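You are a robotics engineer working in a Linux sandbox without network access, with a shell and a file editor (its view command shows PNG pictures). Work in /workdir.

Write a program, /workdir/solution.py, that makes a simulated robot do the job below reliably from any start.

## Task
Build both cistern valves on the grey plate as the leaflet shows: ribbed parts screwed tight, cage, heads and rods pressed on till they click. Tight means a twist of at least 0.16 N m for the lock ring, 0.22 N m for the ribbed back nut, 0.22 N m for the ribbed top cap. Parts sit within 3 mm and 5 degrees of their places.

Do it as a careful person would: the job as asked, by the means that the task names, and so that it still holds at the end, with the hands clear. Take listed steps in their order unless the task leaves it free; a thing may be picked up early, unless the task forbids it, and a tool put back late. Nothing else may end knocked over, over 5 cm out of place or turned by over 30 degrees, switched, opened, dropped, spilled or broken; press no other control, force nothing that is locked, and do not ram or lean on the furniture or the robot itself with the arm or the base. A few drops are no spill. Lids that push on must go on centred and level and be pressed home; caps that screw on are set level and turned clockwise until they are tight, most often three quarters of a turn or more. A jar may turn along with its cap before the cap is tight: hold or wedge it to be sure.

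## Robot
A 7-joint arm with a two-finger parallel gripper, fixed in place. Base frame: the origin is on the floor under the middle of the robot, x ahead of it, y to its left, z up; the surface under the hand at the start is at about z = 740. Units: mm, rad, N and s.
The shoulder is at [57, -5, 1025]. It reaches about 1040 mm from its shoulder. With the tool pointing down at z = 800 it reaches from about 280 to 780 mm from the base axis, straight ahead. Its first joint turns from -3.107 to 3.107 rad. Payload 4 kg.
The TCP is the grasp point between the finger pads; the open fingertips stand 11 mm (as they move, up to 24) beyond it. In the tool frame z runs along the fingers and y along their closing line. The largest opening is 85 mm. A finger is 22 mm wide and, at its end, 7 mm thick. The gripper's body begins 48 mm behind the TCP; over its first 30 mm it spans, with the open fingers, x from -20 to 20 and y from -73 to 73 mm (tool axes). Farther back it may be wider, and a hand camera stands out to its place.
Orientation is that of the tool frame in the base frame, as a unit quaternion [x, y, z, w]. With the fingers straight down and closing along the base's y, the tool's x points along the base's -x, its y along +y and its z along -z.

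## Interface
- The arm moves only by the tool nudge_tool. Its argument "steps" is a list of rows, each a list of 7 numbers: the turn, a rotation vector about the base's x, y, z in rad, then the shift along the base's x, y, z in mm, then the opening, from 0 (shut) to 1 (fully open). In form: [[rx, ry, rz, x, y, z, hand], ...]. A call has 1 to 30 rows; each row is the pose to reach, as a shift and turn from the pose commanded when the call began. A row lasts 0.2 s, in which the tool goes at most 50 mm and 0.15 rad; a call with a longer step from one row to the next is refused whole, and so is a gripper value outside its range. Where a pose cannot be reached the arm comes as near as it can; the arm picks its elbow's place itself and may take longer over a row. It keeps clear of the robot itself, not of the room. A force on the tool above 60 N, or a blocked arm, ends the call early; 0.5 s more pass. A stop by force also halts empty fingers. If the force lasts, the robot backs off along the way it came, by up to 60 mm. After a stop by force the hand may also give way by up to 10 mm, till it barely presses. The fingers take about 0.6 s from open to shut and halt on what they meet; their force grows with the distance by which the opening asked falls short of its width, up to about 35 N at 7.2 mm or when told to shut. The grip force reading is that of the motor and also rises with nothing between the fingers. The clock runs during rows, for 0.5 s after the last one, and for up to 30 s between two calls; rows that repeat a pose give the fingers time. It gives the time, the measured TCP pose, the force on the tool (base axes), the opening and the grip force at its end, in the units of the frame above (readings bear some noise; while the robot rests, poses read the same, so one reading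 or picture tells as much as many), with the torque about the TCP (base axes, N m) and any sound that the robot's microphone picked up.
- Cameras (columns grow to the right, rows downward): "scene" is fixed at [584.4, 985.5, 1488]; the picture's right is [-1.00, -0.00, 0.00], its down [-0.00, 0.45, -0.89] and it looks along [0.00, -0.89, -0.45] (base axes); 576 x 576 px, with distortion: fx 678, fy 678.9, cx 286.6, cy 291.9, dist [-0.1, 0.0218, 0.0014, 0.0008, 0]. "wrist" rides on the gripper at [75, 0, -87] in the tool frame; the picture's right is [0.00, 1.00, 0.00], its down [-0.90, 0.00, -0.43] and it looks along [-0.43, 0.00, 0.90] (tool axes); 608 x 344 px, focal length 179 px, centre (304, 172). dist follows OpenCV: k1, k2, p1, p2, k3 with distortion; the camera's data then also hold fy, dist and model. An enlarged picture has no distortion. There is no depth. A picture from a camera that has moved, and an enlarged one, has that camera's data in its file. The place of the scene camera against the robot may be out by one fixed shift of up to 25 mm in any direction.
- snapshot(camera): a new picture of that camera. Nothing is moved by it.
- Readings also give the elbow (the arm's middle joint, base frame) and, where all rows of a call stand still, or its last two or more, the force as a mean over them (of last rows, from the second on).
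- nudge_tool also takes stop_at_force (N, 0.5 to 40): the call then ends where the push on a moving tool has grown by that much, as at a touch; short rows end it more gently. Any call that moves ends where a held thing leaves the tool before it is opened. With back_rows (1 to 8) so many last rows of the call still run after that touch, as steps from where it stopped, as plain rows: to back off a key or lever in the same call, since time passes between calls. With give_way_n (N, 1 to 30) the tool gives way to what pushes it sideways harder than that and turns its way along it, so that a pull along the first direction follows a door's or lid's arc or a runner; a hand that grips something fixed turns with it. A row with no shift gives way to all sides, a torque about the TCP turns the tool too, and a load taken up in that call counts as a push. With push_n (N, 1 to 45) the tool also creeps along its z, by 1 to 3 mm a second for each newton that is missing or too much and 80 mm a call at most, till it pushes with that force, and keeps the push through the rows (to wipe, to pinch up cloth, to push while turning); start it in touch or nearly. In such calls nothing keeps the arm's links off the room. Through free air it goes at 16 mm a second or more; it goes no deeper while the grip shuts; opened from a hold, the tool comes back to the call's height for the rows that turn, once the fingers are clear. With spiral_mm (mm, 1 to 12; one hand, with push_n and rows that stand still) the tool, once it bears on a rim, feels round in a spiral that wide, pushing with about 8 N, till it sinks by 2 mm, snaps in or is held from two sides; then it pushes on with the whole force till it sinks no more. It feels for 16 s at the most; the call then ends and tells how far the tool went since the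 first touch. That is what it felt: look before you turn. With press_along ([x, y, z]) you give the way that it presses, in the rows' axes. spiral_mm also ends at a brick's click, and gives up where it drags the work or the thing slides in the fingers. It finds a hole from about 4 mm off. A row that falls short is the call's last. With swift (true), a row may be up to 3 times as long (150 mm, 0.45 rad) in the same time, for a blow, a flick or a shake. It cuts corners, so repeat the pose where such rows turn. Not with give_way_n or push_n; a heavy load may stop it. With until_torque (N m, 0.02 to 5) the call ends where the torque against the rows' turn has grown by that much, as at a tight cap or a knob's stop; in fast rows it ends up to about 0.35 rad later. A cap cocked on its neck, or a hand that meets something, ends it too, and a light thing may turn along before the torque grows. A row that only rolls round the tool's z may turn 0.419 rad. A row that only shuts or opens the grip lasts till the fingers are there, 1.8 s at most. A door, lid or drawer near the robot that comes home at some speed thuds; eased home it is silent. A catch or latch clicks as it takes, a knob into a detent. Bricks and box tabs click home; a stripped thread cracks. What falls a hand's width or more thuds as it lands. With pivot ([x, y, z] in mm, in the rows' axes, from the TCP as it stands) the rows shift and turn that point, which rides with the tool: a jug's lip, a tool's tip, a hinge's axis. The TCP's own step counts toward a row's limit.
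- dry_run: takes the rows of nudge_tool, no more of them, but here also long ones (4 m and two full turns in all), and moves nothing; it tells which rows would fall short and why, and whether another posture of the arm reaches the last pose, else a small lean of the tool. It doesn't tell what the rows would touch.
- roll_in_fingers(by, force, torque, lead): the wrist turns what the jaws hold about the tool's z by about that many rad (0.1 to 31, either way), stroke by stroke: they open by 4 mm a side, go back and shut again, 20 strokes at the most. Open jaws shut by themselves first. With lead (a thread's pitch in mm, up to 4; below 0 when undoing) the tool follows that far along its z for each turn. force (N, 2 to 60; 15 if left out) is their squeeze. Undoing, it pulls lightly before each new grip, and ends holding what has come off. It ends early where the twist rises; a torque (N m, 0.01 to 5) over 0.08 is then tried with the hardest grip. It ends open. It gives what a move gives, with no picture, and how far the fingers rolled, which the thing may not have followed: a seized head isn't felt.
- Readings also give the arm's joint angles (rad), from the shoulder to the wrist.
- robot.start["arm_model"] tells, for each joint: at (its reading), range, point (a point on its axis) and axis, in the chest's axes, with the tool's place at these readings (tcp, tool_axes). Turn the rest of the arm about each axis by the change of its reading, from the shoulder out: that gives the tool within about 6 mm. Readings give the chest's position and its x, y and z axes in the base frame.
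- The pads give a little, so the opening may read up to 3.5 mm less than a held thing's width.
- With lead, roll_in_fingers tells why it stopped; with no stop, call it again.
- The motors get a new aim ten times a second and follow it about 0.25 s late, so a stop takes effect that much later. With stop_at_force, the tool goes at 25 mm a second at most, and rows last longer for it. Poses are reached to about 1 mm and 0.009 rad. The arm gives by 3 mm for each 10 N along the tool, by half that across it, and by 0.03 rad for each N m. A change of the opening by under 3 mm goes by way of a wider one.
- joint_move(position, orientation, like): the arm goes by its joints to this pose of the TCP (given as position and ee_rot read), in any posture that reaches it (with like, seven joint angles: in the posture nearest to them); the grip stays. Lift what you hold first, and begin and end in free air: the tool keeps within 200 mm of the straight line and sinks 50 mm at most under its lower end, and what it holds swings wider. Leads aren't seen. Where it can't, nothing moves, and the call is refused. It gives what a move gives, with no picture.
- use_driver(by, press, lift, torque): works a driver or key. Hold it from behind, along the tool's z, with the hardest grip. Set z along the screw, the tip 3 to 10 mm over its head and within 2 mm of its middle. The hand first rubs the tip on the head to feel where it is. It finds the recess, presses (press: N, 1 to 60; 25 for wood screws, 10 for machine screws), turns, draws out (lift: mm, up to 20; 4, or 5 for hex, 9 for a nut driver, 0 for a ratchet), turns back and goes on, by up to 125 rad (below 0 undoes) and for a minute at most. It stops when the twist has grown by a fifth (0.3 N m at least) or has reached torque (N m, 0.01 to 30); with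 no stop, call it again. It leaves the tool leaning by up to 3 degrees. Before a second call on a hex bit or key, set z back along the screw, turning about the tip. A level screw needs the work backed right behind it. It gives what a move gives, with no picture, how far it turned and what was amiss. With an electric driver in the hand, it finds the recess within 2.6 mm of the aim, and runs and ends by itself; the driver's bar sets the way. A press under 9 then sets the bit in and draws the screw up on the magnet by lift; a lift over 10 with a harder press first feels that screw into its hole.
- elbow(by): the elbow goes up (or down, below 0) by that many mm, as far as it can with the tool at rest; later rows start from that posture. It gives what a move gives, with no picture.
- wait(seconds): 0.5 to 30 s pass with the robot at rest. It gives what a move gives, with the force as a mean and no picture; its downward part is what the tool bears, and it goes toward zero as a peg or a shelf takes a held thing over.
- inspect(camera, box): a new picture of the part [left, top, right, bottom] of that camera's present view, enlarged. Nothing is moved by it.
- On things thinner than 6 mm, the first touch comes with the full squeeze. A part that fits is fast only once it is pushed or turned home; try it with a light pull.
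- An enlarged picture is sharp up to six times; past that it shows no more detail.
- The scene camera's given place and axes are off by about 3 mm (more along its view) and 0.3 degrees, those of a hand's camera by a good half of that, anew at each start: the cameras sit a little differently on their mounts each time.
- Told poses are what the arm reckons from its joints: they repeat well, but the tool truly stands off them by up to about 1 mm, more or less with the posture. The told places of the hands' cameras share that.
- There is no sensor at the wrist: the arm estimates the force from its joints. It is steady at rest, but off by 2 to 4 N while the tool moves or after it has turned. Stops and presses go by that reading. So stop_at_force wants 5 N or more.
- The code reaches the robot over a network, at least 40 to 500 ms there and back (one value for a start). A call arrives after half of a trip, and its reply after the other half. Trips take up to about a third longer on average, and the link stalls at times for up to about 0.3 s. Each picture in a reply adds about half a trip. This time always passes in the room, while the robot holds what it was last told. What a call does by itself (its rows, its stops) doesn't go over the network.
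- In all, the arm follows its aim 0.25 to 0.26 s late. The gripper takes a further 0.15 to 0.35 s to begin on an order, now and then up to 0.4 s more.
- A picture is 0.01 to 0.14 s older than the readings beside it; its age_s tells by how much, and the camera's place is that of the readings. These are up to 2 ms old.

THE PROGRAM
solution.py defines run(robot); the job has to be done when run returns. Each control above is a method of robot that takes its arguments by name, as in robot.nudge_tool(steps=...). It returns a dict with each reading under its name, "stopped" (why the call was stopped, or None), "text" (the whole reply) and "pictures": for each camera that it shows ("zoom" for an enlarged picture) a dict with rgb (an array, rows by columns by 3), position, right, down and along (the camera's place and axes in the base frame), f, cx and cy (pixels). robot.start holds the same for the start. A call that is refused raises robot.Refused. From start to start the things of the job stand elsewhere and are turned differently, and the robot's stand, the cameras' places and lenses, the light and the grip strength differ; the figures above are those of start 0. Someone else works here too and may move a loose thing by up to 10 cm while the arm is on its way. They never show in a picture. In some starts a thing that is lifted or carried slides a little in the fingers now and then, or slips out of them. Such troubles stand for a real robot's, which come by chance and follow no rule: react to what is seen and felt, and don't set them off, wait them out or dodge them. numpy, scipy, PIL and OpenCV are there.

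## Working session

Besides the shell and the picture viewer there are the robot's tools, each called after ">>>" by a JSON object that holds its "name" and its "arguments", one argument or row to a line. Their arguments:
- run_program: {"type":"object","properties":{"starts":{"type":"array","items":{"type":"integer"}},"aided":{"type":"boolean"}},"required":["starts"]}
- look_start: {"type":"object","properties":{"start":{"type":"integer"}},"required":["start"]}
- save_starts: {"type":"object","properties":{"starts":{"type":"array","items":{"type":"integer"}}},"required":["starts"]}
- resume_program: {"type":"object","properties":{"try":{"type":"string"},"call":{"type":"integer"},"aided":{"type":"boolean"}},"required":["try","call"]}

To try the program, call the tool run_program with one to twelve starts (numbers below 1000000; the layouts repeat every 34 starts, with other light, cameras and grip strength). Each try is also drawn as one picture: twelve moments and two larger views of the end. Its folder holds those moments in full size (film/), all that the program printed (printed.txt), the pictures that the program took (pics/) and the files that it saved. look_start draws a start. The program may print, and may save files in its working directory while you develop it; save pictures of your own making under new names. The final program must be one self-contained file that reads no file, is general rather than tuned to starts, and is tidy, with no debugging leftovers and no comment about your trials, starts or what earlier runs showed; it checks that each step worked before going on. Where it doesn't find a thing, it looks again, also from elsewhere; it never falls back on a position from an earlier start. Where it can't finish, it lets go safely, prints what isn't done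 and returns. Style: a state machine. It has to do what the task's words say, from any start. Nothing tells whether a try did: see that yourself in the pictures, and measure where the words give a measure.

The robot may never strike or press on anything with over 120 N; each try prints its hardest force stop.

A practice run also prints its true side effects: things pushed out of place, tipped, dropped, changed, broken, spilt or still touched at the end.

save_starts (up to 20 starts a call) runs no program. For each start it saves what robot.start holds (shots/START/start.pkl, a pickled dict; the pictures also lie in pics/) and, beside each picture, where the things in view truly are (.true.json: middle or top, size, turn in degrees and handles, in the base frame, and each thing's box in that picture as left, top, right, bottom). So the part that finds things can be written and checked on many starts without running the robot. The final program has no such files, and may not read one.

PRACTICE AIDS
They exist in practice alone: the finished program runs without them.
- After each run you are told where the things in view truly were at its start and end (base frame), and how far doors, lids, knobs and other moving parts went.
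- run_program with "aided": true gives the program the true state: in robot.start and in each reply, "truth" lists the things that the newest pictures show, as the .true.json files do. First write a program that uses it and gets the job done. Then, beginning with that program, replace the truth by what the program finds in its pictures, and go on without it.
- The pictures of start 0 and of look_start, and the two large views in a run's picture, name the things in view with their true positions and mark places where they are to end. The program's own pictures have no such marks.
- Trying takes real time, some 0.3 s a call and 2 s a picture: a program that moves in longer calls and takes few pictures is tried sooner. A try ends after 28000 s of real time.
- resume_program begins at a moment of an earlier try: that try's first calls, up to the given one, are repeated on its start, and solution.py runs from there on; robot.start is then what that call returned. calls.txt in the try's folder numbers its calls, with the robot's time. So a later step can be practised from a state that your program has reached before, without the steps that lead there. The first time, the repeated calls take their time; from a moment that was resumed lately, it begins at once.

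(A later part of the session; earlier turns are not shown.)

```bash
cd /workdir && head -c 29000 src/5_job.py
```

```text
# ---------------------------------------------------------------- the job

WIDE_BOX = (114, 0, 494, 215)
SEEN = 0.24                     # likeness from which a part counts as seen
TOUCH = 7                       # N that count as a touch
NUT_TILT = 0.5                  # lets the stem pass between the palm and the camera
TRIES = 10
NUDGES = [(0, 0), (0, 0), (1, 0), (-1, 0), (0, 1), (0, -1), (2, 0), (-2, 0), (3, 0), (-3, 0)]


class State(Enum):
    SURVEY = auto()
    CALIBRATE = auto()
    CHOOSE = auto()
    SEARCH = auto()
    APPROACH = auto()
    PICK = auto()
    CARRY = auto()
    LINE_UP = auto()
    INSERT = auto()
    CLICK = auto()
    RELEASE = auto()
    RECOVER = auto()
    WIND_NUT = auto()
    RUN_DOWN = auto()
    TIGHTEN_RING = auto()
    TIGHTEN_CAP = auto()
    PRESS_AGAIN = auto()
    CHECK = auto()
    ALIGN = auto()
    PARK = auto()
    DONE = auto()


class Dropped(Exception):
    """The part has left the fingers."""


class Job:
    """The state machine: each state is the method of that name, which returns the next state."""

    def __init__(self, robot):
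        self.arm, self.bench = Arm(robot), Bench()
        self.part = None        # the part that is being worked on
        self.grasp = None       # the tool's pose for picking it
        self.held = None        # its pose in the tool frame while it is held
        self.visits = Counter()

    def run(self, state=State.SURVEY):
        while state is not State.DONE:
            self.visits[state, self.part] += 1
            if self.tries(state) > TRIES:
                raise Trouble(f"the step {state.name} keeps failing")
            enter(self, state)  #dev
            try:
                state = getattr(self, state.name.lower())()
            except Dropped:
                state = State.RECOVER

    def tries(self, state):
        return self.visits[state, self.part]

    # ------------------------------------------------------------ moving and looking

    def check_grip(self):
        if self.held and (self.arm.opening < self.part.width - 5 or "left the tool" in self.arm.stopped):
            self.arm.wait(0.8)
            if self.arm.opening < self.part.width - 5:
                raise Dropped

    def foot(self):
        """The height of the held part's foot over the table."""
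        return (self.arm.pose @ self.held).p[2] - TABLE

    def travel(self, goal, opening=None):
        """Goes up, across by the joints as low as is clear, and down to the goal."""
        for _ in range(3):
            arrived = self.cross(goal, opening)
            self.check_grip()
            if arrived:
                return
        raise Trouble("something stops the arm on its way")

    def cross(self, goal, opening):
        arm, bench = self.arm, self.bench
        body, carried = hand_points(round(arm.opening)), [self.part] if self.held else []
        if self.held:
            body = np.vstack([body, self.held.apply(self.part.shape.points)])
        blocks = bench.blocks(carried)
        tallest = TABLE + max([part.shape.height for part in bench.loose if part not in carried], default=0)
        for level in np.arange(min(arm.aim.p[2], goal.p[2]), TABLE + 480, 15):
            up, down = ([within_reach(p) for p in [pose] + line(pose, pose.shifted(max(level - pose.p[2], 0) * UP), 22)]
                        for pose in (arm.aim, goal))
            a, b = posture(up[-1]), posture(down[-1])
            way = (tool_at(a + share * (b - a)).apply(body) for share in np.linspace(0, 1, 30))
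            if all(points[:, 2].min() > tallest + 8 and bench.room(points, blocks).min() > 17 for points in way):
                break
        if up[-1].p[2] > up[0].p[2] + 0.1 and not arm.follow(up[1:]):
            return False
        if not arm.jump(down[-1]):
            return False
        if opening is not None:
            arm.grip(opening)
        return down[-1].p[2] < goal.p[2] + 0.1 or arm.follow(down[-2::-1] + down[:1])

    def look(self, points, margin):
        view = self.arm.look_at(points, margin)
        view.screens = self.bench.shapes([self.part] if self.held else [])
        return view

    def look_round(self, centre, points, margin, turns):
        """Pictures of the points, with the hand over the centre and turned each of these ways."""
        views = []
        for angle in turns:
            self.travel(within_reach(Pose(centre, tool_axes(bearing(centre) + angle))))
            views.append(self.look(points, margin))
        return views

    def scan(self, attempt):
        """Sweeps the camera over the table, from other places at each attempt."""
        arm, views = self.arm, []

        def look(azimuth, reach, tilt):
            arm.jump(Pose(at_height(SHOULDER + reach * heading(azimuth), 360), tool_axes(azimuth, tilt)))
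            views.append(arm.picture(WIDE_BOX))
            dump(views[-1], None, None, "scan")  #dev

        if self.bench.plate:
            self.travel(within_reach(Pose(at_height(arm.aim.p, 360), tool_axes(bearing(arm.aim.p)))))
        arm.grip(FULL_OPENING)
        start = bearing((self.bench.plate or arm.pose).p) + 0.14 * (attempt % 3 - 1)
        for way in (1, -1):
            azimuths = []
            for azimuth in start + way * np.arange(0.19, 2, 0.38):
                look(azimuth, 560, 0.28)
                azimuths.append(azimuth)
                ahead = at_height(SHOULDER, 0) + np.arange(560, 800, 10)[:, None] * heading(azimuth + way * 0.42)
                if views[-1].sample(views[-1].colours["table"], ahead).mean() < 0.15:
                    break
            for azimuth in azimuths[::-1]:
                look(azimuth, 400, 0.03)
        return Plan(views)

    def sight_loose(self, reaches):
        """Looks at the loose part from where the hand is. Gives how far it is off, or None."""
        part = self.part
        view = self.look(part.pose.apply(part.shape.points), reaches[0] + 4)
        seen = face_sockets([view], part, fit_shape([view], part.shape, part.pose, SLIDE, reaches))
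        score, off = likeness([view], part, seen), seen.p - part.pose.p
        show(view, part, seen, "loose", score, off)  #dev
        if score < SEEN:
            return None
        part.pose = seen
        return off

    # ------------------------------------------------------------ finding things

    def survey(self):
        plan = self.scan(self.tries(State.SURVEY))
        if not self.bench.take_in(plan):
            return State.SURVEY
        self.bench.find_standing(plan)
        return State.CALIBRATE

    def calibrate(self):
        """Looks at both bare posts from all sides, to find them and the camera's true place."""
        bench, sightings = self.bench, []
        for index, (valve, shape) in enumerate((("flush", SEAT), ("fill", STEM))):
            foot = bench.axis[valve]
            for angle, height in zip((-2.3, -0.8, 0.8, 2.3), (175,) * 4 if index else (180, 250) * 2):
                view, = self.look_round(at_height(foot, height), foot + shape.points, 10, [-angle if index else angle])
                sightings.append((view, shape, index))
        mount, (flush, fill) = calibrate(sightings, [bench.axis["flush"], bench.axis["fill"]])
        support = np.mean([edge_support(view, shape, Pose((flush, fill)[i])) for view, shape, i in sightings])
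        log("cal", mount[:3], np.degrees(mount[3:]), flush, fill, apart(flush, fill), bench.axis, support)
        for v, s, i in sightings: dump(v, ("seat", "stem")[i], Pose((flush, fill)[i]), "cal")  #dev
        if support < 0.4 or abs(apart(flush, fill) - VALVE_SPACING) > 2:
            return State.SURVEY
        self.arm.mount, bench.axis = mount, {"flush": flush, "fill": fill}
        bench.plate = Pose((flush + fill) / 2, turn(azimuth_of(fill - flush) * UP))
        return State.CHOOSE

    def choose(self):
        if not self.bench.loose:
            return State.PARK
        self.part = self.bench.loose[0]
        return State.APPROACH if self.part.pose else State.SEARCH

    def search(self):
        """Finds all loose parts anew, and the wanted one in whatever attitude it has."""
        bench, part = self.bench, self.part
        plan = self.scan(self.tries(State.SEARCH) + 1)
        bench.find_standing(plan)
        spots = [part.middle] if part.pose else []
        spots += [spot for spot in plan.patches(part, bench.unexplained(plan, part), 3)
                  if not spots or apart(spot, spots[0]) > 25]
        best = (SEEN + 0.06, None)
        for spot in spots:
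            views = self.look_round(spot + (part.shape.extent + 110) * UP, spot, part.shape.extent + 25, (-2, 0, 2))
            found = tumbled_pose(views, part, spot)
            for view in views: show(view, part, found[1], "tumbled", found[0], found[1].lean)  #dev
            best = max(best, found, key=lambda fit: fit[0])
            if best[0] > 0.5:
                break
        part.pose = best[1]
        if part.pose is None:
            return State.SEARCH
        if part.reversible and part.pose.R[:, 2] @ (2 * UP - heading(bearing(part.pose.p))) < 0:
            part.pose = part.pose.turned(np.pi * part.pose.R[:, 0], part.middle)
        if part.pose.lean < 0.1 and part.pose.p[2] < TABLE + 4:
            part.pose = Pose(at_height(part.middle, 0), turn(azimuth_of(part.pose.R[:, 0]) * UP))
        return State.APPROACH

    # ------------------------------------------------------------ fetching a part

    def approach(self):
        part, choice = self.part, self.bench.pick_hold(self.part)
        if choice is None:
            return State.SEARCH
        self.grasp, opening = choice
        self.travel(self.over(self.grasp, 45), opening)
        off = self.sight_loose((8, 4, 2, 1))
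        if off is None:
            return State.SEARCH
        self.grasp = self.grasp.shifted(off)
        return State.PICK if np.linalg.norm(off) < 5 else State.APPROACH

    def over(self, tool, gap):
        """The tool's pose raised till its fingertips are that far above the part."""
        top = self.part.pose.apply(self.part.shape.points)[:, 2].max()
        return tool.shifted((top + gap - tool.apply(hand_points(round(self.part.width)))[:, 2].min()) * UP)

    def pick(self):
        arm, part, opening = self.arm, self.part, self.arm.order
        if not arm.move(self.grasp, 5, stop_at_force=TOUCH + 1):
            return State.APPROACH
        off = self.sight_loose((4, 2, 1))
        if off is None or np.linalg.norm(off) > 3:
            return State.APPROACH
        arm.grip(0)
        if not -5 < arm.opening - part.width < 3:
            arm.grip(opening)
            return State.SEARCH
        self.held = arm.pose.inverse() @ part.pose
        self.held.p[1] = 0
        peek(self, "gripped")  #dev
        arm.rise(25, 10)
        self.check_grip()
        return State.CARRY

    def carry(self):
        place = self.bench.placing(self.part, self.held)[1]
        self.travel(Pose(at_height(place.p, self.part.entry + 20), place.R) @ self.held.inverse())
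        return State.LINE_UP

    def line_up(self):
        """Sees how the part sits in the fingers, and brings it upright just over its guide."""
        arm, part = self.arm, self.part
        guess = arm.pose @ self.held
        view = self.look(guess.apply(part.shape.points), 12)
        seen = fit_shape([view], part.shape, guess, SPIN if part.name == "rod head" else SLIDE)
        show(view, part, seen, "held", likeness([view], part, seen), (seen.p - guess.p) @ arm.pose.R)  #dev
        self.held = arm.pose.inverse() @ seen
        axes = (arm.aim @ self.held).R
        yaw = azimuth_of(axes[:, 0])
        place = self.bench.place_of(part)
        if part.name != "rod head" or abs(wrap(yaw - azimuth_of(place.R[:, 0]))) > 0.12:
            place.R = turn(yaw * UP)
        ahead, aside = NUDGES[self.tries(State.LINE_UP) - 1]
        nudge = ahead * np.cross(UP, arm.aim.R[:, 1]) + aside * arm.aim.R[:, 1]
        arm.move(Pose(at_height(place.p + nudge, part.entry + 7), place.R) @ self.held.inverse(), 6)
        self.check_grip()
        return State.INSERT

    def insert(self):
        """Lowers the part along its guide as far as the hand can follow."""
        arm, part = self.arm, self.part
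        low = self.bench.lowest(part, self.held)
        if low > part.home + part.travel or part.fixing == "screw":
            goal = low + 1.5
        else:
            goal = low - (10 if part.fixing == "click" else 1)
        for _ in range(3):
            before = self.foot()
            arm.rise(goal - before, 3, stop_at_force=TOUCH)
            self.check_grip()
            log("insert foot", self.foot(), "low", low)
            if self.foot() < low + 3:
                return State.CLICK if part.fixing == "click" else State.RELEASE
            if before - self.foot() < 1:
                break
        peek(self, "blocked")  #dev
        arm.rise(part.entry + 14 - self.foot(), 5)
        self.check_grip()
        return State.LINE_UP

    def clicks_missing(self):
        return sum(part.fixing == "click" for part in self.bench.parts
                   if part.fitted or part is self.part) - self.arm.clicks

    def press(self, force, travel=0.0):
        """Pushes straight down with that force and eases off again."""
        arm, way = self.arm, way_down(self.arm.aim)
        bottom = arm.aim.shifted(-travel * UP)
        arm.push([between(arm.aim, bottom, share) for share in np.clip(np.arange(-3, 11) / 4, 0, 1)], force, way)
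        arm.ease([arm.aim] * 12, way)

    def click(self):
        part = self.part
        for force in (24, 30) if part.travel else (10, 15):
            if self.clicks_missing() > 0:
                self.press(force, max(self.foot() - part.home, 0))
        return State.RELEASE

    def release(self):
        arm, part = self.arm, self.part
        yaw = azimuth_of((arm.pose @ self.held).R[:, 0])
        part.pose, part.fitted, self.held = Pose(self.bench.place_of(part).p, turn(yaw * UP)), True, None
        arm.grip(part.width + 12)
        if part.fixing == "screw":
            part.pose = part.pose.shifted(part.travel * UP)
            return State.RUN_DOWN if part.span else State.WIND_NUT
        return State.CHECK

    def recover(self):
        """Lets a dropped part come to rest. Over its guide it may have fallen into place."""
        arm, part = self.arm, self.part
        place = self.bench.place_of(part)
        over_guide = apart((arm.pose @ self.held).p, place.p) < 15
        part.pose = self.held = None
        arm.wait(3)
        peek(self, "dropped")  #dev
        if over_guide:
            part.pose, part.fitted = place, True
        return State.CHECK if over_guide else State.SEARCH

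    # ------------------------------------------------------------ screwing and pressing

    def wind_nut(self):
        """Turns the back nut down the stem stroke by stroke, till the fingers slip on it."""
        arm, nut = self.arm, self.part
        axis, arc = self.bench.axis[nut.valve], self.bench.nut_arc(nut, NUT_TILT)
        if len(arc) < 4:
            raise Trouble("there is no room to turn the back nut")
        sweep, foot = arc[0] - arc[-1], nut.pose.p[2] - TABLE
        log("arc", arc[0] - bearing(axis), arc[-1] - bearing(axis))

        def at(azimuth):
            return hold(nut.width, nut.tips, azimuth, NUT_TILT).shifted(at_height(axis, foot))

        def swing_to(azimuth):
            angle = wrap(azimuth - azimuth_of(arm.aim.R[:, 0]))
            poses = [at(azimuth - share * angle) for share in np.linspace(1, 0, int(abs(angle) / 0.14) + 2)]
            arm.follow(poses + poses[-1:])

        easiest = min(arc, key=lambda azimuth: strain(at(azimuth).shifted(130 * UP)) + strain(at(azimuth)))
        self.travel(at(easiest), 58)
        tight = False
        for _ in range(int((foot - nut.home + 5) / nut.pitch * 2 * np.pi / sweep) + 2):
            swing_to(arc[0])
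            if abs(arm.joints[2]) > 0.15 and abs(arm.joints[2]) < 0.35:
                arm.jump(arm.aim)
            arm.grip(0)
            drop = min(sweep * nut.pitch / (2 * np.pi), foot - nut.home)
            if not arm.swing(-sweep, axis, 0.14, drop, until_torque=0.4) and foot < nut.home + 3:
                arm.grip(58)
                swing_to(arc[0])
                arm.grip(0)
                arm.swing(-min(sweep, 0.7), axis, 0.05)
                twist = arm.mean_twist()
                arm.grip(58)
                tight = twist - arm.mean_twist() > nut.torque
                log("twist", twist, tight)
            else:
                arm.grip(58)
            foot -= drop
            if tight:
                break
        swing_to(easiest)
        peek(self, "wound")  #dev
        nut.pose = Pose(at_height(axis, foot))
        return State.CHECK if tight else State.WIND_NUT

    def fingertips_on(self, part, azimuth=None):
        """Brings the fingertips just over the part's top."""
        top = part.pose.p + part.shape.solids[0][1][:, 1].max() * UP
        azimuth = bearing(top) if azimuth is None else azimuth
        pose = Pose(top + (tip_reach(part.span) + 1.5) * UP, tool_axes(azimuth))
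        self.travel(pose.shifted(7 * UP), part.span)
        return pose

    def rub_round(self, part, force, sweep):
        """Turns the part clockwise with fingertips that bear on its top.

        The load holds the part below it, which would otherwise turn along.
        """
        arm = self.arm
        middle = self.fingertips_on(part) if arm.order != part.span else arm.aim.shifted(-7 * UP)
        way = way_down(middle)
        arm.swing(sweep / 2, middle.p, 0.38)
        first = arm.aim.shifted(-7 * UP)
        arm.move(first, 3)
        turns = np.linspace(0, -sweep, max(int(sweep / 0.24), 10) + 2)
        arm.push([first] * 5 + [first.turned(a * UP, first.p) for a in np.r_[turns, -sweep]], force, way)
        twist = arm.mean_twist()
        arm.ease([arm.aim] * 8, way)
        sunk = middle.p[2] - 0.8 - arm.pose.p[2]
        last = Pose(np.r_[middle.p[:2], arm.pose.p[2] + 7.8], first.turned(-sweep * UP, first.p).R)
        if not arm.move(last, 3):
            arm.move(last, 3)
        twist -= arm.mean_twist()
        arm.swing(sweep / 2, middle.p, 0.38)
        arm.jump(arm.aim)
        part.pose = part.pose.shifted(-sunk * UP)
        log("rub", force, sweep, "foot", part.pose.p[2] - TABLE, "twist", twist)
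        peek(self, "rubbed")  #dev
        return sunk, twist

    def run_down(self):
        part = self.part
        for stroke in range(8):
            sunk, _ = self.rub_round(part, 12, 4.75)
            if stroke >= 3 and part.pose.p[2] < TABLE + part.home + 0.6 or stroke > 3 and sunk < 0.5:
                break
        if part.pose.p[2] > TABLE + part.home + 2:
            return State.RUN_DOWN
        return State.TIGHTEN_RING if part.valve == "flush" else State.TIGHTEN_CAP

    def snap_cage(self):
        """Takes the cage by its top plate and lowers it till it clicks."""
        arm, cage = self.arm, self.bench["valve cage"]
        choice = self.bench.fitted_hold(cage, 60, 82)
        clicks = arm.clicks
        self.travel(*choice)
        arm.grip(0)
        for _ in range(6):
            if arm.clicks <= clicks:
                arm.move(arm.aim.shifted(way_down(arm.aim)))
        arm.grip(choice[1])

    def tighten_ring(self):
        """Twists the lock ring against the cage, which holds still only while it is snapped in."""
        arm, ring = self.arm, self.part
        if self.tries(State.TIGHTEN_RING) > 7:
            _, twist = self.rub_round(ring, 28, 1.0)
            return State.CHECK if twist > ring.torque else State.TIGHTEN_RING
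        if self.clicks_missing() > 0:
            self.snap_cage()
        foot = self.bench.place_of(ring).p
        pose = hold(ring.width, 2, bearing(foot)).shifted(foot)
        if arm.order > ring.width + 4:
            arm.move(pose, 5)
        else:
            self.travel(pose, ring.width + 12)
        arm.grip(ring.width + 5)
        arm.grip(ring.width - 6, 14)
        arm.wait(0.5)
        arm.swing(-0.6, foot, 0.05)
        twist = arm.mean_twist()
        arm.grip(ring.width + 14)
        twist -= arm.mean_twist()
        log("twist", twist, "missing", self.clicks_missing())
        peek(self, "twisted")  #dev
        return State.CHECK if twist > ring.torque else State.TIGHTEN_RING

    def tighten_cap(self):
        """Twists the cap while a push from the side wedges the inlet head on its stem."""
        arm, cap = self.arm, self.part
        foot = at_height(self.bench.axis[cap.valve], cap.home)
        side = heading(bearing(foot) + np.pi / 2)

        def at(angle, lean):
            upright = hold(cap.width, 0, bearing(foot) + angle).shifted(foot)
            return upright.turned(lean * np.cross(UP, side), foot - 12 * UP)

        leans = np.linspace(0, 0.18, 8)
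        self.travel(at(0.4, 0), cap.width + 16)
        arm.grip(0)
        arm.push([at(0.4, lean) for lean in leans] + [at(0.4, leans[-1])] * 5
                 + [at(angle, leans[-1]) for angle in np.r_[np.linspace(0.4, -0.4, 15), -0.4]], 27, side)
        twist = arm.mean_twist()
        peek(self, "wedged")  #dev
        if not arm.stopped:
            arm.ease([at(-0.4, lean) for lean in leans[::-1]] + [at(-0.4, 0)] * 4, side)
        arm.grip(cap.width + 18)
        twist -= arm.mean_twist()
        log("twist", twist)
        cap.pose = Pose(foot + UP)
        arm.move(self.fingertips_on(cap), 3)
        self.press(22, 1)
        return State.CHECK if twist > cap.torque else State.TIGHTEN_CAP

    def press_again(self):
        """Presses the snap joints of this valve in turn, the newest first, till none is open."""
        for part in self.bench.parts[::-1]:
            if part.fitted and part.fixing == "click" and part.valve == self.part.valve and self.clicks_missing() > 0:
                if part.name == "valve cage":
                    self.snap_cage()
                else:
                    azimuth = azimuth_of(part.pose.R[:, 0])
                    azimuth += np.pi * (abs(wrap(azimuth - bearing(part.pose.p))) > np.pi / 2)
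                    self.arm.move(self.fingertips_on(part, azimuth), 3)
                    self.press(28 if part.travel else 12, max(part.pose.p[2] - TABLE - part.home, 0))
        return State.CHECK

    # ------------------------------------------------------------ checking

    def check(self):
        """Looks from two sides whether the part sits at its place."""
        arm, part = self.arm, self.part
        place = self.bench.place_of(part)
        now = np.clip(posture(arm.aim)[6], -2, 2) * (abs(arm.aim.R[2, 0]) < 0.3)
        top = max(part.entry, part.home + part.shape.height)
        span = np.vstack([place.apply(part.shape.points) + lift * UP for lift in (0, 15)])
        if arm.order < 60:
            self.travel(Pose(at_height(place.p, top + 50), tool_axes(bearing(place.p) + now)), FULL_OPENING)
        views = self.look_round(at_height(place.p, top + 50), span, 8, [now, now - np.copysign(2, now)])
        fits = []
        for lift in np.arange(0, 15, 3):
            pose = face_sockets(views, part, place.shifted(lift * UP))
            pose = fit_shape(views, part.shape, pose, SHIFT, (3, 2, 1))
            fits.append((np.mean([edge_support(view, part.shape, pose) for view in views]), pose))
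        support, pose = max(fits, key=lambda fit: fit[0])
        proud = pose.p[2] - place.p[2]
        if abs(proud) < 2.5:
            pose = fit_shape(views, part.shape, pose.shifted(-proud * UP), SPIN, (2, 1))
        for view in views: show(view, part, pose, "check", support, proud, pose.p - place.p)  #dev
        if support < 0.25:
            part.pose, part.fitted = None, False
            return State.SEARCH
        part.pose = pose
        if self.clicks_missing() > 0:
            return State.PRESS_AGAIN
        if part.name == "rod head" and abs(turn_vector(pose.R @ place.R.T)[2]) > 0.04:
            return State.ALIGN
        return State.CHOOSE

    def align(self):
        """Turns the rod head till its orange socket faces the fill valve."""
        arm, head = self.arm, self.part
        angle = turn_vector(self.bench.plate.R @ head.pose.R.T)[2]
        self.travel(hold(head.width, 12, bearing(head.pose.p) - angle / 2).shifted(head.pose.p), head.width + 10)
        arm.grip(head.width - 6, 12)
        arm.wait(0.5)
        arm.swing(angle, head.pose.p, 0.1)
        arm.grip(head.width + 14)
        return State.CHECK

    def park(self):
        above = at_height(self.bench.plate.p, 370) - 90 * heading(bearing(self.bench.plate.p))
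        self.travel(within_reach(Pose(above, tool_axes(bearing(above)))), FULL_OPENING)
        peek(self, "parked")  #dev
        return State.DONE

    def let_go(self):
        """Sets a held part back where it stood and takes the hand away."""
        if self.held:
            self.travel(self.grasp.shifted(20 * UP))
            self.arm.move(self.grasp, 3, stop_at_force=TOUCH)
            self.held = None
        self.arm.grip(self.arm.opening + 12)
        self.arm.move(within_reach(Pose(at_height(self.arm.aim.p, 330), self.arm.aim.R)))


def run(robot):
    job = Job(robot)
    try:
        job.run()
    except (Trouble, robot.Refused) as trouble:
        log(traceback.format_exc())
        left = [part.name for part in job.bench.parts if not part.fitted or part is job.part]
        print(f"Stopped, since {trouble}. Not done: {', '.join(left)}.")
        try:
            job.let_go()
        except (Trouble, Dropped, robot.Refused) as trouble:
            print(f"The hand could not withdraw: {trouble}")
    else:
        print("Both valves are built.")
```

```bash
cd /workdir && tail -c +29001 src/5_job.py
```

```text
(no output)
```

```bash
cd /workdir && ls runs | tail -8; ls runs/027_start4 | head -20; cat tmp/S tmp/L; cat tmp/vw.py; tmp/S runs/027_start6 0 200 220 | head -60
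```

```text
021_start74
022_start74
023_start40
024_start40
025_start40
026_start74
027_start4
027_start6
calls.txt
film
film.png
log.txt
pics
plan.gz
printed.txt
solution.py
states.pkl
v0043_1_loose.jpg
v0045_2_loose.jpg
v0047_3_gripped.jpg
v0051_4_held.jpg
v0061_5_check.jpg
v0061_6_check.jpg
v0065_7_loose.jpg
v0067_8_loose.jpg
v0069_9_gripped.jpg
v0074_0_held.jpg
v0089_1_check.jpg
#!/bin/bash
# S run [from to [width]] : log without the calls
awk -v a=${2:-0} -v b=${3:-99999} '!($1 ~ /^[0-9]+$/) || ($1>=a && $1<=b)' /workdir/runs/$1/log.txt | grep -v '^[0-9]*   > ' | sed -e 's/  */ /g' -e 's/\[ /[/g' -e 's/array//g'| cut -c1-${4:-170}
#!/bin/bash
# L run from to
awk -v a=$2 -v b=$3 '$1>=a && $1<=b' /workdir/runs/$1/log.txt | grep -v 'time_s: \|travel level' | sed -e "s/'//g" -e 's/0\.0,/0,/g' -e 's/, /,/g' -e 's/stopped in row \([0-9]*\): the force on the tool changed by as much as was asked[^{]*/STOP\1 /' -e 's/stop_at_force/saf/' -e 's/: /:/g'| cut -c1-${4:-230}
import pickle,sys,time,glob
for f in ('1_model','2_vision','3_arm'): exec(open(f'/workdir/src/{f}.py').read())
np.set_printoptions(suppress=True,precision=2,linewidth=220)
import gzip
def mount_of(run):
    return pickle.load(gzip.open(sorted(glob.glob(f'/workdir/runs/{run}/state*.gz'))[-1]))['mount']
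def views(run,want=lambda d:True):
    m=mount_of(run); out=[]
    with open(f'/workdir/runs/{run}/views.pkl','rb') as f:
        while True:
            try: d=pickle.load(f)
            except Exception: break
            if not want(d): continue
            if isinstance(d['pic']['rgb'],bytes): d['pic']['rgb']=cv2.imdecode(np.frombuffer(d['pic']['rgb'],np.uint8),1)[...,::-1].copy()
            d['view']=View(d['pic'],Pose(*d['tool']),d['opening'],d['table'],m); d['pose']=d['pose'] and Pose(*d['pose']); d['run']=run; out.append(d)
    return out
PARTS={p.name:p for p in valve_set()}
def draw(view,shape,pose,tag='',k=1.0,gap=2):
    im=cv2.resize(view.rgb,None,fx=k,fy=k,interpolation=cv2.INTER_CUBIC)
    if pose is not None:
        P=pose.apply(shape.edges(pose.inverse().apply(view.eye),gap)[0]); P=P[view.shows(P,shape)]
        for u in (view.project(P)+.5)*k-.5: cv2.circle(im,tuple(np.round(np.clip(u,-9999,9999)*16).astype(int).tolist()),10,(255,0,255),-1,cv2.LINE_AA,4)
    cv2.putText(im,tag,(int(130*k),16),0,.5,(255,255,0)); return im
def sheet(ims,out,cols):
    h=max(i.shape[0] for i in ims); w=max(i.shape[1] for i in ims); M=np.zeros((h*((len(ims)+cols-1)//cols),w*cols,3),np.uint8)
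    for k,i in enumerate(ims): M[k//cols*h:k//cols*h+i.shape[0],k%cols*w:k%cols*w+i.shape[1]]=i
    cv2.imwrite(out,M[...,::-1])awk: fatal: cannot open file `/workdir/runs/runs/027_start6/log.txt' for reading: No such file or directory
```

View /workdir/start0/pics/000_scene.png

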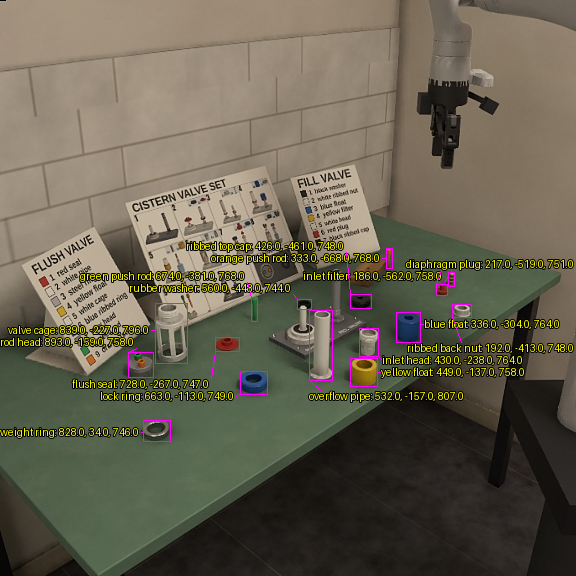

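```bash
cd /workdir && tmp/L 027_start6 40 58 260; echo; tmp/L 027_start4 138 155 260
```

```text
40   > joint {} [496.7,-354.5,914.5] F [1.2,-0.3,1.3] T [0.15,0.24,-0.05] w 85.20 0.10 q3,6,7 [0.04,1.17,-0.77] t 94.70  
42   > joint {} [496.3,-354.3,915.1] F [0.8,0.7,0.1] T [-0.05,0.17,0.08] w 85.20 0.10 q3,6,7 [0.02,1.17,-2.29] t 100.80  
43 cal [ 0.6  -0.98  2.02] [-0.15  0.   -0.  ] [ 565.35 -283.32  740.  ] [ 491.26 -357.47  740.  ] 104.82 {flush:array([ 571.69,-281.45, 740.  ]),fill:array([ 496.31,-354.55, 740.  ])} 0.62
43 == CHOOSE None 1 clicks 0 real 87
43 == APPROACH rubber washer 1 clicks 0 real 87
43 hold (0.018622903880943367,0,0,16,array([-1.05, 0.74, 0.  , 1.8 ,-0.  , 0.6 , 0.  ]))
44   > joint {} [288.9,-400.5,907.0] F [2.0,0.3,1.0] T [-0.03,0.13,-0.08] w 85.20 0.10 q3,6,7 [-0.01,0.97,-0.01] t 110.10  
45   > nudge {n:1,last:[0,0,0,0,0,0,0.59]} [288.9,-400.4,906.7] F [1.95,0.52,0.66] T [-0.07,0.19,-0.1] w 50.40 0.00 q3,6,7 [-0.01,0.97,-0.01] t 111.80  
46   > nudge {n:6,last:[0,0,0,0,0,-90,0.59]} [289.1,-399.9,816.6] F [1.4,-0.2,1.7] T [0.13,0.13,-0.02] w 49.90 0.00 q3,6,7 [-0,0.73,-0.0] t 114.00  
47 loose rubber washer 0.71 [-0.43  1.    0.  ] TRUE d [-0.6 -0.   0.1] foot 0 yaw 148 tilt 0
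47 == PICK rubber washer 1 clicks 0 real 96
48   > nudge {saf:8,n:12,last:[0,0,0,-0.43,1.0,-51.3,0.59]} [288.3,-398.5,765.4] F [-0.6,-0.4,1.6] T [-0.02,-0.08,0.21] w 49.90 0.10 q3,6,7 [0,0.59,0.0] t 118.10  
49 loose rubber washer 0.68 [0.17 0.08 0.  ] TRUE d [-0.5  0.1  0.1] foot 0 yaw 148 tilt 0
50   > nudge {n:1,last:[0,0,0,0,0,0,0.0]} [288.4,-398.6,765.5] F [-0.42,-0.34,1.22] T [0.02,-0.02,0.22] w 33.10 33.60 q3,6,7 [0,0.59,0.0] t 120.40  
51 gripped rubber washer TRUE d [ 0.6  0.1 -0.9] foot 0 yaw 149 tilt 1
52   > nudge {n:4,last:[0,0,0,0,0,25.0,0.0]} [288.4,-398.7,790.2] F [-0.2,-0.7,-1.2] T [0.02,0.03,-0.09] w 33.10 34.00 q3,6,7 [0,0.65,0.0] t 122.80  
52 == CARRY rubber washer 1 clicks 0 real 104
53   > nudge {n:6,last:[0,0,0,0,0,120,0.0]} [288.1,-399.0,910.4] F [0.8,-0.7,-0.6] T [0.07,0.11,0.03] w 33.10 33.30 q3,6,7 [0.01,0.98,0.01] t 125.10  
54   > joint {} [491.3,-356.9,920.3] F [-0.2,-0.6,0.4] T [0.03,-0.14,0.12] w 0.00 26.90 q3,6,7 [0.01,1.18,-0.06] t 128.00 the held thing left the tool; the commanded pose is now the measured one {heard:thud}
55   > wait {seconds:0.8} [491.3,-357.0,920.3] F [-0.16,-0.48,0.33] T [0,-0.12,0.14] w 0.00 27.30 q3,6,7 [0.01,1.18,-0.06] t 129.70  
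55 == RECOVER rubber washer 1 clicks 0 real 112
56   > wait {seconds:3} [491.3,-357.0,920.4] F [-0.09,-0.22,0.43] T [-0.05,-0.13,0.17] w 0.00 27.10 q3,6,7 [0.01,1.18,-0.06] t 133.70  
57 dropped rubber washer TRUE d [452.0,-375.0,756.0] foot 12 yaw 179 tilt 0
57 == CHECK rubber washer 1 clicks 0 real 116
58   > joint {} [491.2,-356.9,920.3] F [-0.6,-1.3,-0.2] T [0.15,-0.22,0.15] w 0.00 27.20 q3,6,7 [0.01,1.18,-0.06] t 135.50 the held thing left the tool; the commanded pose is now the measured one 

138   > nudge {n:2,last:[0,0,0,0,0,-15.0,1.0]} [247.6,-366.8,879.3] F [0.4,0.2,0.8] T [0.12,0.06,-0.14] w 84.80 0.00 q3,6,7 [-0.02,0.81,1.99] t 247.80  
139 tumbled ribbed back nut 0.61 0.03 TRUE d [-0.3 -0.4  0.6] foot 0 yaw 10 tilt 0
139 tumbled ribbed back nut 0.61 0.03 TRUE d [-0.3 -0.4  0.6] foot 0 yaw 10 tilt 0
139 tumbled ribbed back nut 0.61 0.03 TRUE d [-0.3 -0.4  0.6] foot 0 yaw 10 tilt 0
139 == APPROACH ribbed back nut 3 clicks 0 real 248
139 hold (0.08699962997679446,0,0,16,array([-1.1 , 0.67, 0.  , 1.97, 0.  , 0.5 ,-0.28]))
140   > nudge {n:1,last:[0,0,0,0,0,19.3,1.0]} [247.6,-366.7,898.8] F [-1.7,0,0.6] T [0.01,-0.12,-0.25] w 84.80 0.10 q3,6,7 [-0.03,0.87,1.99] t 250.60  
141   > joint {} [248.5,-366.0,898.8] F [0.4,-0.6,0.7] T [0.07,0.06,-0.09] w 84.80 0.10 q3,6,7 [0.01,0.88,-0.26] t 257.80  
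142   > nudge {n:1,last:[0,0,0,0,0,0,0.59]} [248.5,-366.0,898.8] F [0.32,-0.38,0.17] T [0.05,0.06,-0.16] w 49.90 0.30 q3,6,7 [0.01,0.88,-0.27] t 259.20  
143   > nudge {n:5,last:[0,0,0,0,0,-75.0,0.59]} [248.2,-366.3,823.5] F [0.3,-1.5,-0.7] T [0.35,0.13,-0.08] w 49.90 0.10 q3,6,7 [0.02,0.65,-0.26] t 260.80  
144 loose ribbed back nut 0.53 [-0.16 -0.02  0.  ] TRUE d [-0.4 -0.5 -0.4] foot 0 yaw 10 tilt 0
144 == PICK ribbed back nut 2 clicks 0 real 258
145   > nudge {saf:8,n:13,last:[0,0,0,-0.16,-0.02,-55.2,0.59]} [248.5,-366.6,768.5] F [-0.8,1.0,1.9] T [-0.25,-0.3,0.14] w 49.90 0.00 q3,6,7 [0.02,0.5,-0.25] t 264.10  
146 loose ribbed back nut 0.53 [ 0.32 -0.07  0.  ] TRUE d [-0.1 -0.5 -0.4] foot 0 yaw 10 tilt 0
147   > nudge {n:1,last:[0,0,0,0,0,0,0.0]} [248.5,-366.7,768.8] F [-0.84,1.07,2.17] T [-0.17,-0.26,-0.05] w 34.90 40.00 q3,6,7 [0.02,0.5,-0.25] t 265.90  
148 gripped ribbed back nut TRUE d [ 0.6 -0.6 -0.4] foot 0 yaw 10 tilt 0
149   > nudge {n:4,last:[0,0,0,0,0,25.0,0.0]} [248.5,-366.9,793.7] F [-1.1,0.9,1.3] T [-0.29,-0.22,-0.18] w 34.90 40.00 q3,6,7 [0.02,0.57,-0.25] t 267.40  
149 == CARRY ribbed back nut 1 clicks 0 real 265
150   > nudge {n:6,last:[0,0,0,0,0,120,0.0]} [247.8,-366.8,913.9] F [-0.1,1.6,0.8] T [-0.17,-0.11,-0.02] w 34.90 39.60 q3,6,7 [0.01,0.92,-0.27] t 269.40  
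151   > joint {} [313.8,-464.0,923.2] F [-0.5,0.4,0.6] T [-0.12,-0.12,-0.03] w 0.00 31.80 q3,6,7 [0.02,1.14,-0.0] t 271.80 the held thing left the tool; the commanded pose is now the measured one {heard:thud}
152   > wait {seconds:0.8} [313.7,-464.0,923.3] F [-0.55,0.39,0.67] T [-0.09,-0.12,-0.04] w 0.00 32.10 q3,6,7 [0.02,1.14,-0.0] t 273.10  
152 == RECOVER ribbed back nut 1 clicks 0 real 271
153   > wait {seconds:3} [313.7,-464.0,923.3] F [-0.4,0.59,0.71] T [-0.12,-0.11,0.01] w 0.00 32.80 q3,6,7 [0.02,1.14,-0.0] t 276.70  
154 dropped ribbed back nut TRUE d [261.0,-411.0,754.0] foot -3 yaw 7 tilt 19
154 == CHECK ribbed back nut 1 clicks 0 real 276
155   > joint {} [313.7,-463.7,925.4] F [0.1,0.6,0.9] T [-0.25,-0.14,-0.13] w 0.00 32.30 q3,6,7 [0.02,1.14,-0.0] t 277.60  
```

```bash
cd /workdir && tmp/S 027_start4 0 345 150 | grep -v '^[0-9]* found\|^[0-9]* hold' | head -150
```

```text
2 == SURVEY None 1 clicks 0 real 2
23 == CALIBRATE None 1 clicks 0 real 38
39 cal [1.08 -1.62 1.52] [-0.08 -0.17 -0.09] [388.13 -389.78 740. ] [313.92 -463.86 740. ] 104.85 {'flush': ([384.39, -391.16, 740. ]), 'fill': ([311.
39 == CHOOSE None 1 clicks 0 real 75
39 == APPROACH rubber washer 1 clicks 0 real 76
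43 loose rubber washer 0.76 [0.89 0.95 0. ] TRUE d [-0.1 -0.2 0.1] foot 0 yaw 113 tilt 0
43 == PICK rubber washer 1 clicks 0 real 83
45 loose rubber washer 0.72 [-0.12 -0.12 0. ] TRUE d [-0.2 -0.3 0.1] foot 0 yaw 113 tilt 0
47 gripped rubber washer TRUE d [0.6 -0.3 -1.9] foot 0 yaw 113 tilt 2
48 == CARRY rubber washer 1 clicks 0 real 91
50 == LINE_UP rubber washer 1 clicks 0 real 95
51 held rubber washer 0.61 [-1.21 0.63 0.01] TRUE d [-0.5 0.5 -2.1] foot 156 yaw 108 tilt 1
52 == INSERT rubber washer 1 clicks 0 real 97
53 insert foot 68.50 low 66.81
53 == RELEASE rubber washer 1 clicks 0 real 104
54 == CHECK rubber washer 1 clicks 0 real 105
61 check rubber washer 0.63 -0.14 [0.58 0.74 0. ] TRUE d [-0.5 -1.1 0.1] foot 20 yaw 114 tilt 0
61 check rubber washer 0.63 -0.14 [0.58 0.74 0. ] TRUE d [-0.5 -1.1 0.1] foot 20 yaw 114 tilt 0
61 == CHOOSE rubber washer 1 clicks 0 real 115
61 == APPROACH flush seal 1 clicks 0 real 115
65 loose flush seal 0.75 [0.67 0.65 0. ] TRUE d [-0.3 0.2 -0.4] foot 0 yaw 115 tilt 0
65 == PICK flush seal 1 clicks 0 real 123
67 loose flush seal 0.74 [0.06 0.1 0. ] TRUE d [-0.2 0.3 -0.4] foot 0 yaw 115 tilt 0
69 gripped flush seal TRUE d [-0.3 -0.1 -0.3] foot 0 yaw 115 tilt 1
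70 == CARRY flush seal 1 clicks 0 real 131
73 == LINE_UP flush seal 1 clicks 0 real 137
74 held flush seal 0.63 [0.05 0.78 0. ] TRUE d [-1. -0.4 -0.4] foot 105 yaw 76 tilt 1
75 == INSERT flush seal 1 clicks 0 real 140
76 insert foot 31.80 low 32
76 == RELEASE flush seal 1 clicks 0 real 146
77 == CHECK flush seal 1 clicks 0 real 147
89 check flush seal 0.65 0.06 [0.52 -0.4 0. ] TRUE d [-0.4 -1.2 -0.4] foot 32 yaw 76 tilt 0
89 check flush seal 0.65 0.06 [0.52 -0.4 0. ] TRUE d [-0.4 -1.2 -0.4] foot 32 yaw 76 tilt 0
89 == CHOOSE flush seal 1 clicks 0 real 162
89 == APPROACH ribbed back nut 1 clicks 0 real 162
94 loose ribbed back nut 0.48 [1.47 -0.39 0. ] TRUE d [-0.4 -1.1 -0.4] foot 0 yaw 5 tilt 0
94 == PICK ribbed back nut 1 clicks 0 real 171
96 loose ribbed back nut 0.01 [-3.01 -0.52 0. ] TRUE d [-49.4 24.4 -0.4] foot 0 yaw 10 tilt 0
96 == APPROACH ribbed back nut 2 clicks 0 real 175
101 loose ribbed back nut 0.00 [-6.08 -1.37 0. ] TRUE d [-52.5 23.6 -0.4] foot 0 yaw 10 tilt 0
101 == SEARCH ribbed back nut 1 clicks 0 real 180
139 tumbled ribbed back nut 0.61 0.03 TRUE d [-0.3 -0.4 0.6] foot 0 yaw 10 tilt 0
139 tumbled ribbed back nut 0.61 0.03 TRUE d [-0.3 -0.4 0.6] foot 0 yaw 10 tilt 0
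139 tumbled ribbed back nut 0.61 0.03 TRUE d [-0.3 -0.4 0.6] foot 0 yaw 10 tilt 0
139 == APPROACH ribbed back nut 3 clicks 0 real 248
144 loose ribbed back nut 0.53 [-0.16 -0.02 0. ] TRUE d [-0.4 -0.5 -0.4] foot 0 yaw 10 tilt 0
144 == PICK ribbed back nut 2 clicks 0 real 258
146 loose ribbed back nut 0.53 [0.32 -0.07 0. ] TRUE d [-0.1 -0.5 -0.4] foot 0 yaw 10 tilt 0
148 gripped ribbed back nut TRUE d [0.6 -0.6 -0.4] foot 0 yaw 10 tilt 0
149 == CARRY ribbed back nut 1 clicks 0 real 265
152 == RECOVER ribbed back nut 1 clicks 0 real 271
154 dropped ribbed back nut TRUE d [261.0, -411.0, 754.0] foot -3 yaw 7 tilt 19
154 == CHECK ribbed back nut 1 clicks 0 real 276
160 check ribbed back nut 0.38 -10.11 [-0.18 -0.14 -10.11] TRUE d [52.7 -53. 12.5] foot -3 yaw 7 tilt 19
160 check ribbed back nut 0.38 -10.11 [-0.18 -0.14 -10.11] TRUE d [52.7 -53. 12.5] foot -3 yaw 7 tilt 19
160 == CHOOSE ribbed back nut 1 clicks 0 real 285
160 == APPROACH overflow pipe 1 clicks 0 real 285
163 loose overflow pipe 0.63 [0.59 0.44 0. ] TRUE d [-0.6 -0.8 0.2] foot 0 yaw -172 tilt 0
163 == PICK overflow pipe 1 clicks 0 real 292
165 loose overflow pipe 0.56 [0.11 0.08 0. ] TRUE d [-0.5 -0.7 0.2] foot 0 yaw -172 tilt 0
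167 gripped overflow pipe TRUE d [0. -0.3 -0.8] foot 0 yaw -172 tilt 1
168 == CARRY overflow pipe 1 clicks 0 real 299
171 == LINE_UP overflow pipe 1 clicks 0 real 305
172 held overflow pipe 0.39 [-0.02 0.21 0. ] TRUE d [-0.1 -0.1 -0.4] foot 105 yaw -179 tilt 0
173 == INSERT overflow pipe 1 clicks 0 real 307
174 insert foot 35.60 low 36
174 == RELEASE overflow pipe 1 clicks 0 real 312
175 == CHECK overflow pipe 1 clicks 0 real 314
183 check overflow pipe 0.77 0.28 [-0.41 0.22 0. ] TRUE d [-0.8 -1. -0.8] foot 36 yaw -179 tilt 0
183 check overflow pipe 0.77 0.28 [-0.41 0.22 0. ] TRUE d [-0.8 -1. -0.8] foot 36 yaw -179 tilt 0
183 == CHOOSE overflow pipe 1 clicks 0 real 323
183 == APPROACH blue float 1 clicks 0 real 323
187 loose blue float 0.75 [0.99 0.01 0. ] TRUE d [-0.4 -0.6 -0.4] foot 0 yaw -116 tilt 0
187 == PICK blue float 1 clicks 0 real 330
189 loose blue float 0.76 [0.29 0.52 0. ] TRUE d [-0.2 -0.1 -0.4] foot 0 yaw -116 tilt 0
191 gripped blue float TRUE d [-0.1 -0.2 -0.3] foot 0 yaw -118 tilt 0
192 == CARRY blue float 1 clicks 0 real 336
194 == LINE_UP blue float 1 clicks 0 real 340
195 held blue float 0.57 [-0.27 0.83 0. ] TRUE d [-0.7 -0.1 -0.8] foot 155 yaw -93 tilt 0
196 == INSERT blue float 1 clicks 0 real 342
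198 insert foot 44.30 low 45
198 == RELEASE blue float 1 clicks 0 real 351
199 == CHECK blue float 1 clicks 0 real 352
204 check blue float 0.70 -15.67 [-0.11 -0.31 -15.67] TRUE d [-1.2 -1.2 -0. ] foot 29 yaw -104 tilt 0
204 check blue float 0.70 -15.67 [-0.11 -0.31 -15.67] TRUE d [-1.2 -1.2 -0. ] foot 29 yaw -104 tilt 0
204 == CHOOSE blue float 1 clicks 0 real 360
204 == APPROACH weight ring 1 clicks 0 real 360
209 loose weight ring 0.59 [0.96 0.45 0. ] TRUE d [-0.2 -0.3 -0.4] foot 0 yaw -86 tilt 0
209 == PICK weight ring 1 clicks 0 real 368
211 loose weight ring 0.54 [-0.04 0.33 0. ] TRUE d [-0.3 0.1 -0.4] foot 0 yaw -86 tilt 0
213 gripped weight ring TRUE d [-0.6 0.4 -0.3] foot 0 yaw -87 tilt 0
214 == CARRY weight ring 1 clicks 0 real 375
216 == LINE_UP weight ring 1 clicks 0 real 380
217 held weight ring 0.57 [0.28 0.59 -0. ] TRUE d [-0.4 -1. -0.6] foot 190 yaw -110 tilt 0
218 == INSERT weight ring 1 clicks 0 real 382
219 insert foot 105.30 low 103.94
219 == RELEASE weight ring 1 clicks 0 real 389
220 == CHECK weight ring 1 clicks 0 real 391
227 check weight ring 0.69 0.94 [-0.96 -0.87 0. ] TRUE d [-0.8 -0.7 -0.4] foot 40 yaw -113 tilt 0
227 check weight ring 0.69 0.94 [-0.96 -0.87 0. ] TRUE d [-0.8 -0.7 -0.4] foot 40 yaw -113 tilt 0
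227 == CHOOSE weight ring 1 clicks 0 real 401
227 == APPROACH inlet filter 1 clicks 0 real 401
231 loose inlet filter 0.65 [0.45 0.53 0. ] TRUE d [-0.6 -0.1 0.5] foot 0 yaw 35 tilt 0
231 == PICK inlet filter 1 clicks 0 real 409
233 loose inlet filter 0.66 [0.3 -0.14 0. ] TRUE d [-0.3 -0.2 0.5] foot 0 yaw 35 tilt 0
235 gripped inlet filter TRUE d [0.3 -0.4 -0.5] foot 0 yaw 35 tilt 2
236 == CARRY inlet filter 1 clicks 0 real 416
239 == LINE_UP inlet filter 1 clicks 0 real 425
240 held inlet filter 0.52 [-0.22 0.68 -0.07] TRUE d [-0.4 -0.3 -0.5] foot 155 yaw 36 tilt 1
241 == INSERT inlet filter 1 clicks 0 real 428
242 insert foot 111.00 low 111
242 == RELEASE inlet filter 1 clicks 0 real 432
243 == CHECK inlet filter 1 clicks 0 real 433
250 check inlet filter 0.74 0.39 [-0.01 -0.11 0. ] TRUE d [-0.1 -1. 0.5] foot 111 yaw 36 tilt 0
250 check inlet filter 0.74 0.39 [-0.01 -0.11 0. ] TRUE d [-0.1 -1. 0.5] foot 111 yaw 36 tilt 0
250 == CHOOSE inlet filter 1 clicks 0 real 444
250 == APPROACH yellow float 1 clicks 0 real 444
254 loose yellow float 0.80 [0.5 0.59 0. ] TRUE d [-0.8 -0.8 -0.4] foot 0 yaw 62 tilt 0
254 == PICK yellow float 1 clicks 0 real 452
256 loose yellow float 0.74 [0.09 0.06 0. ] TRUE d [-0.7 -0.7 -0.4] foot 0 yaw 62 tilt 0
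258 gripped yellow float TRUE d [0.4 0.4 -0.3] foot 0 yaw 62 tilt 0
259 == CARRY yellow float 1 clicks 0 real 460
261 == LINE_UP yellow float 1 clicks 0 real 466
262 held yellow float 0.71 [-0.13 0.89 -0. ] TRUE d [-0.7 -0.1 -0.5] foot 191 yaw 71 tilt 0
263 == INSERT yellow float 1 clicks 0 real 468
265 insert foot 88.90 low 86.57
265 == RELEASE yellow float 1 clicks 0 real 477
266 == CHECK yellow float 1 clicks 0 real 478
271 check yellow float 0.70 0.15 [-0.78 0.11 0. ] TRUE d [-0.6 -0.7 -0.4] foot 52 yaw 68 tilt 0
271 check yellow float 0.70 0.15 [-0.78 0.11 0. ] TRUE d [-0.6 -0.7 -0.4] foot 52 yaw 68 tilt 0
271 == CHOOSE yellow float 1 clicks 0 real 487
271 == APPROACH inlet head 1 clicks 0 real 487
275 loose inlet head 0.53 [0.18 0.06 0. ] TRUE d [-1. -0.5 0.2] foot 0 yaw 9 tilt 0
275 == PICK inlet head 1 clicks 0 real 499
277 loose inlet head 0.40 [0.89 0.77 0. ] TRUE d [-0.1 0.2 0.2] foot 0 yaw 9 tilt 0
279 gripped inlet head TRUE d [0.3 -0.4 -0.8] foot 0 yaw 8 tilt 0
280 == CARRY inlet head 1 clicks 0 real 507
283 == LINE_UP inlet head 1 clicks 0 real 522
284 held inlet head 0.26 [-1.18 0.64 0.01] TRUE d [-0.8 0.2 -1. ] foot 168 yaw -111 tilt 0
285 == INSERT inlet head 1 clicks 0 real 525
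286 insert foot 121.79 low 122.30
286 == CLICK inlet head 1 clicks 0 real 530
288 == RELEASE inlet head 1 clicks 1 real 540
289 == CHECK inlet head 1 clicks 1 real 541
296 check inlet head 0.41 0.61 [0.12 0.29 0. ] TRUE d [-1. -0.6 -0.8] foot 117 yaw -111 tilt 0
296 check inlet head 0.41 0.61 [0.12 0.29 0. ] TRUE d [-1. -0.6 -0.8] foot 117 yaw -111 tilt 0
296 == CHOOSE inlet head 1 clicks 1 real 551
296 == APPROACH valve cage 1 clicks 1 real 551
300 loose valve cage 0.56 [0.51 0.24 0. ] TRUE d [-0.6 -1. -0.3] foot 0 yaw 55 tilt 0
300 == PICK valve cage 1 clicks 1 real 559
```

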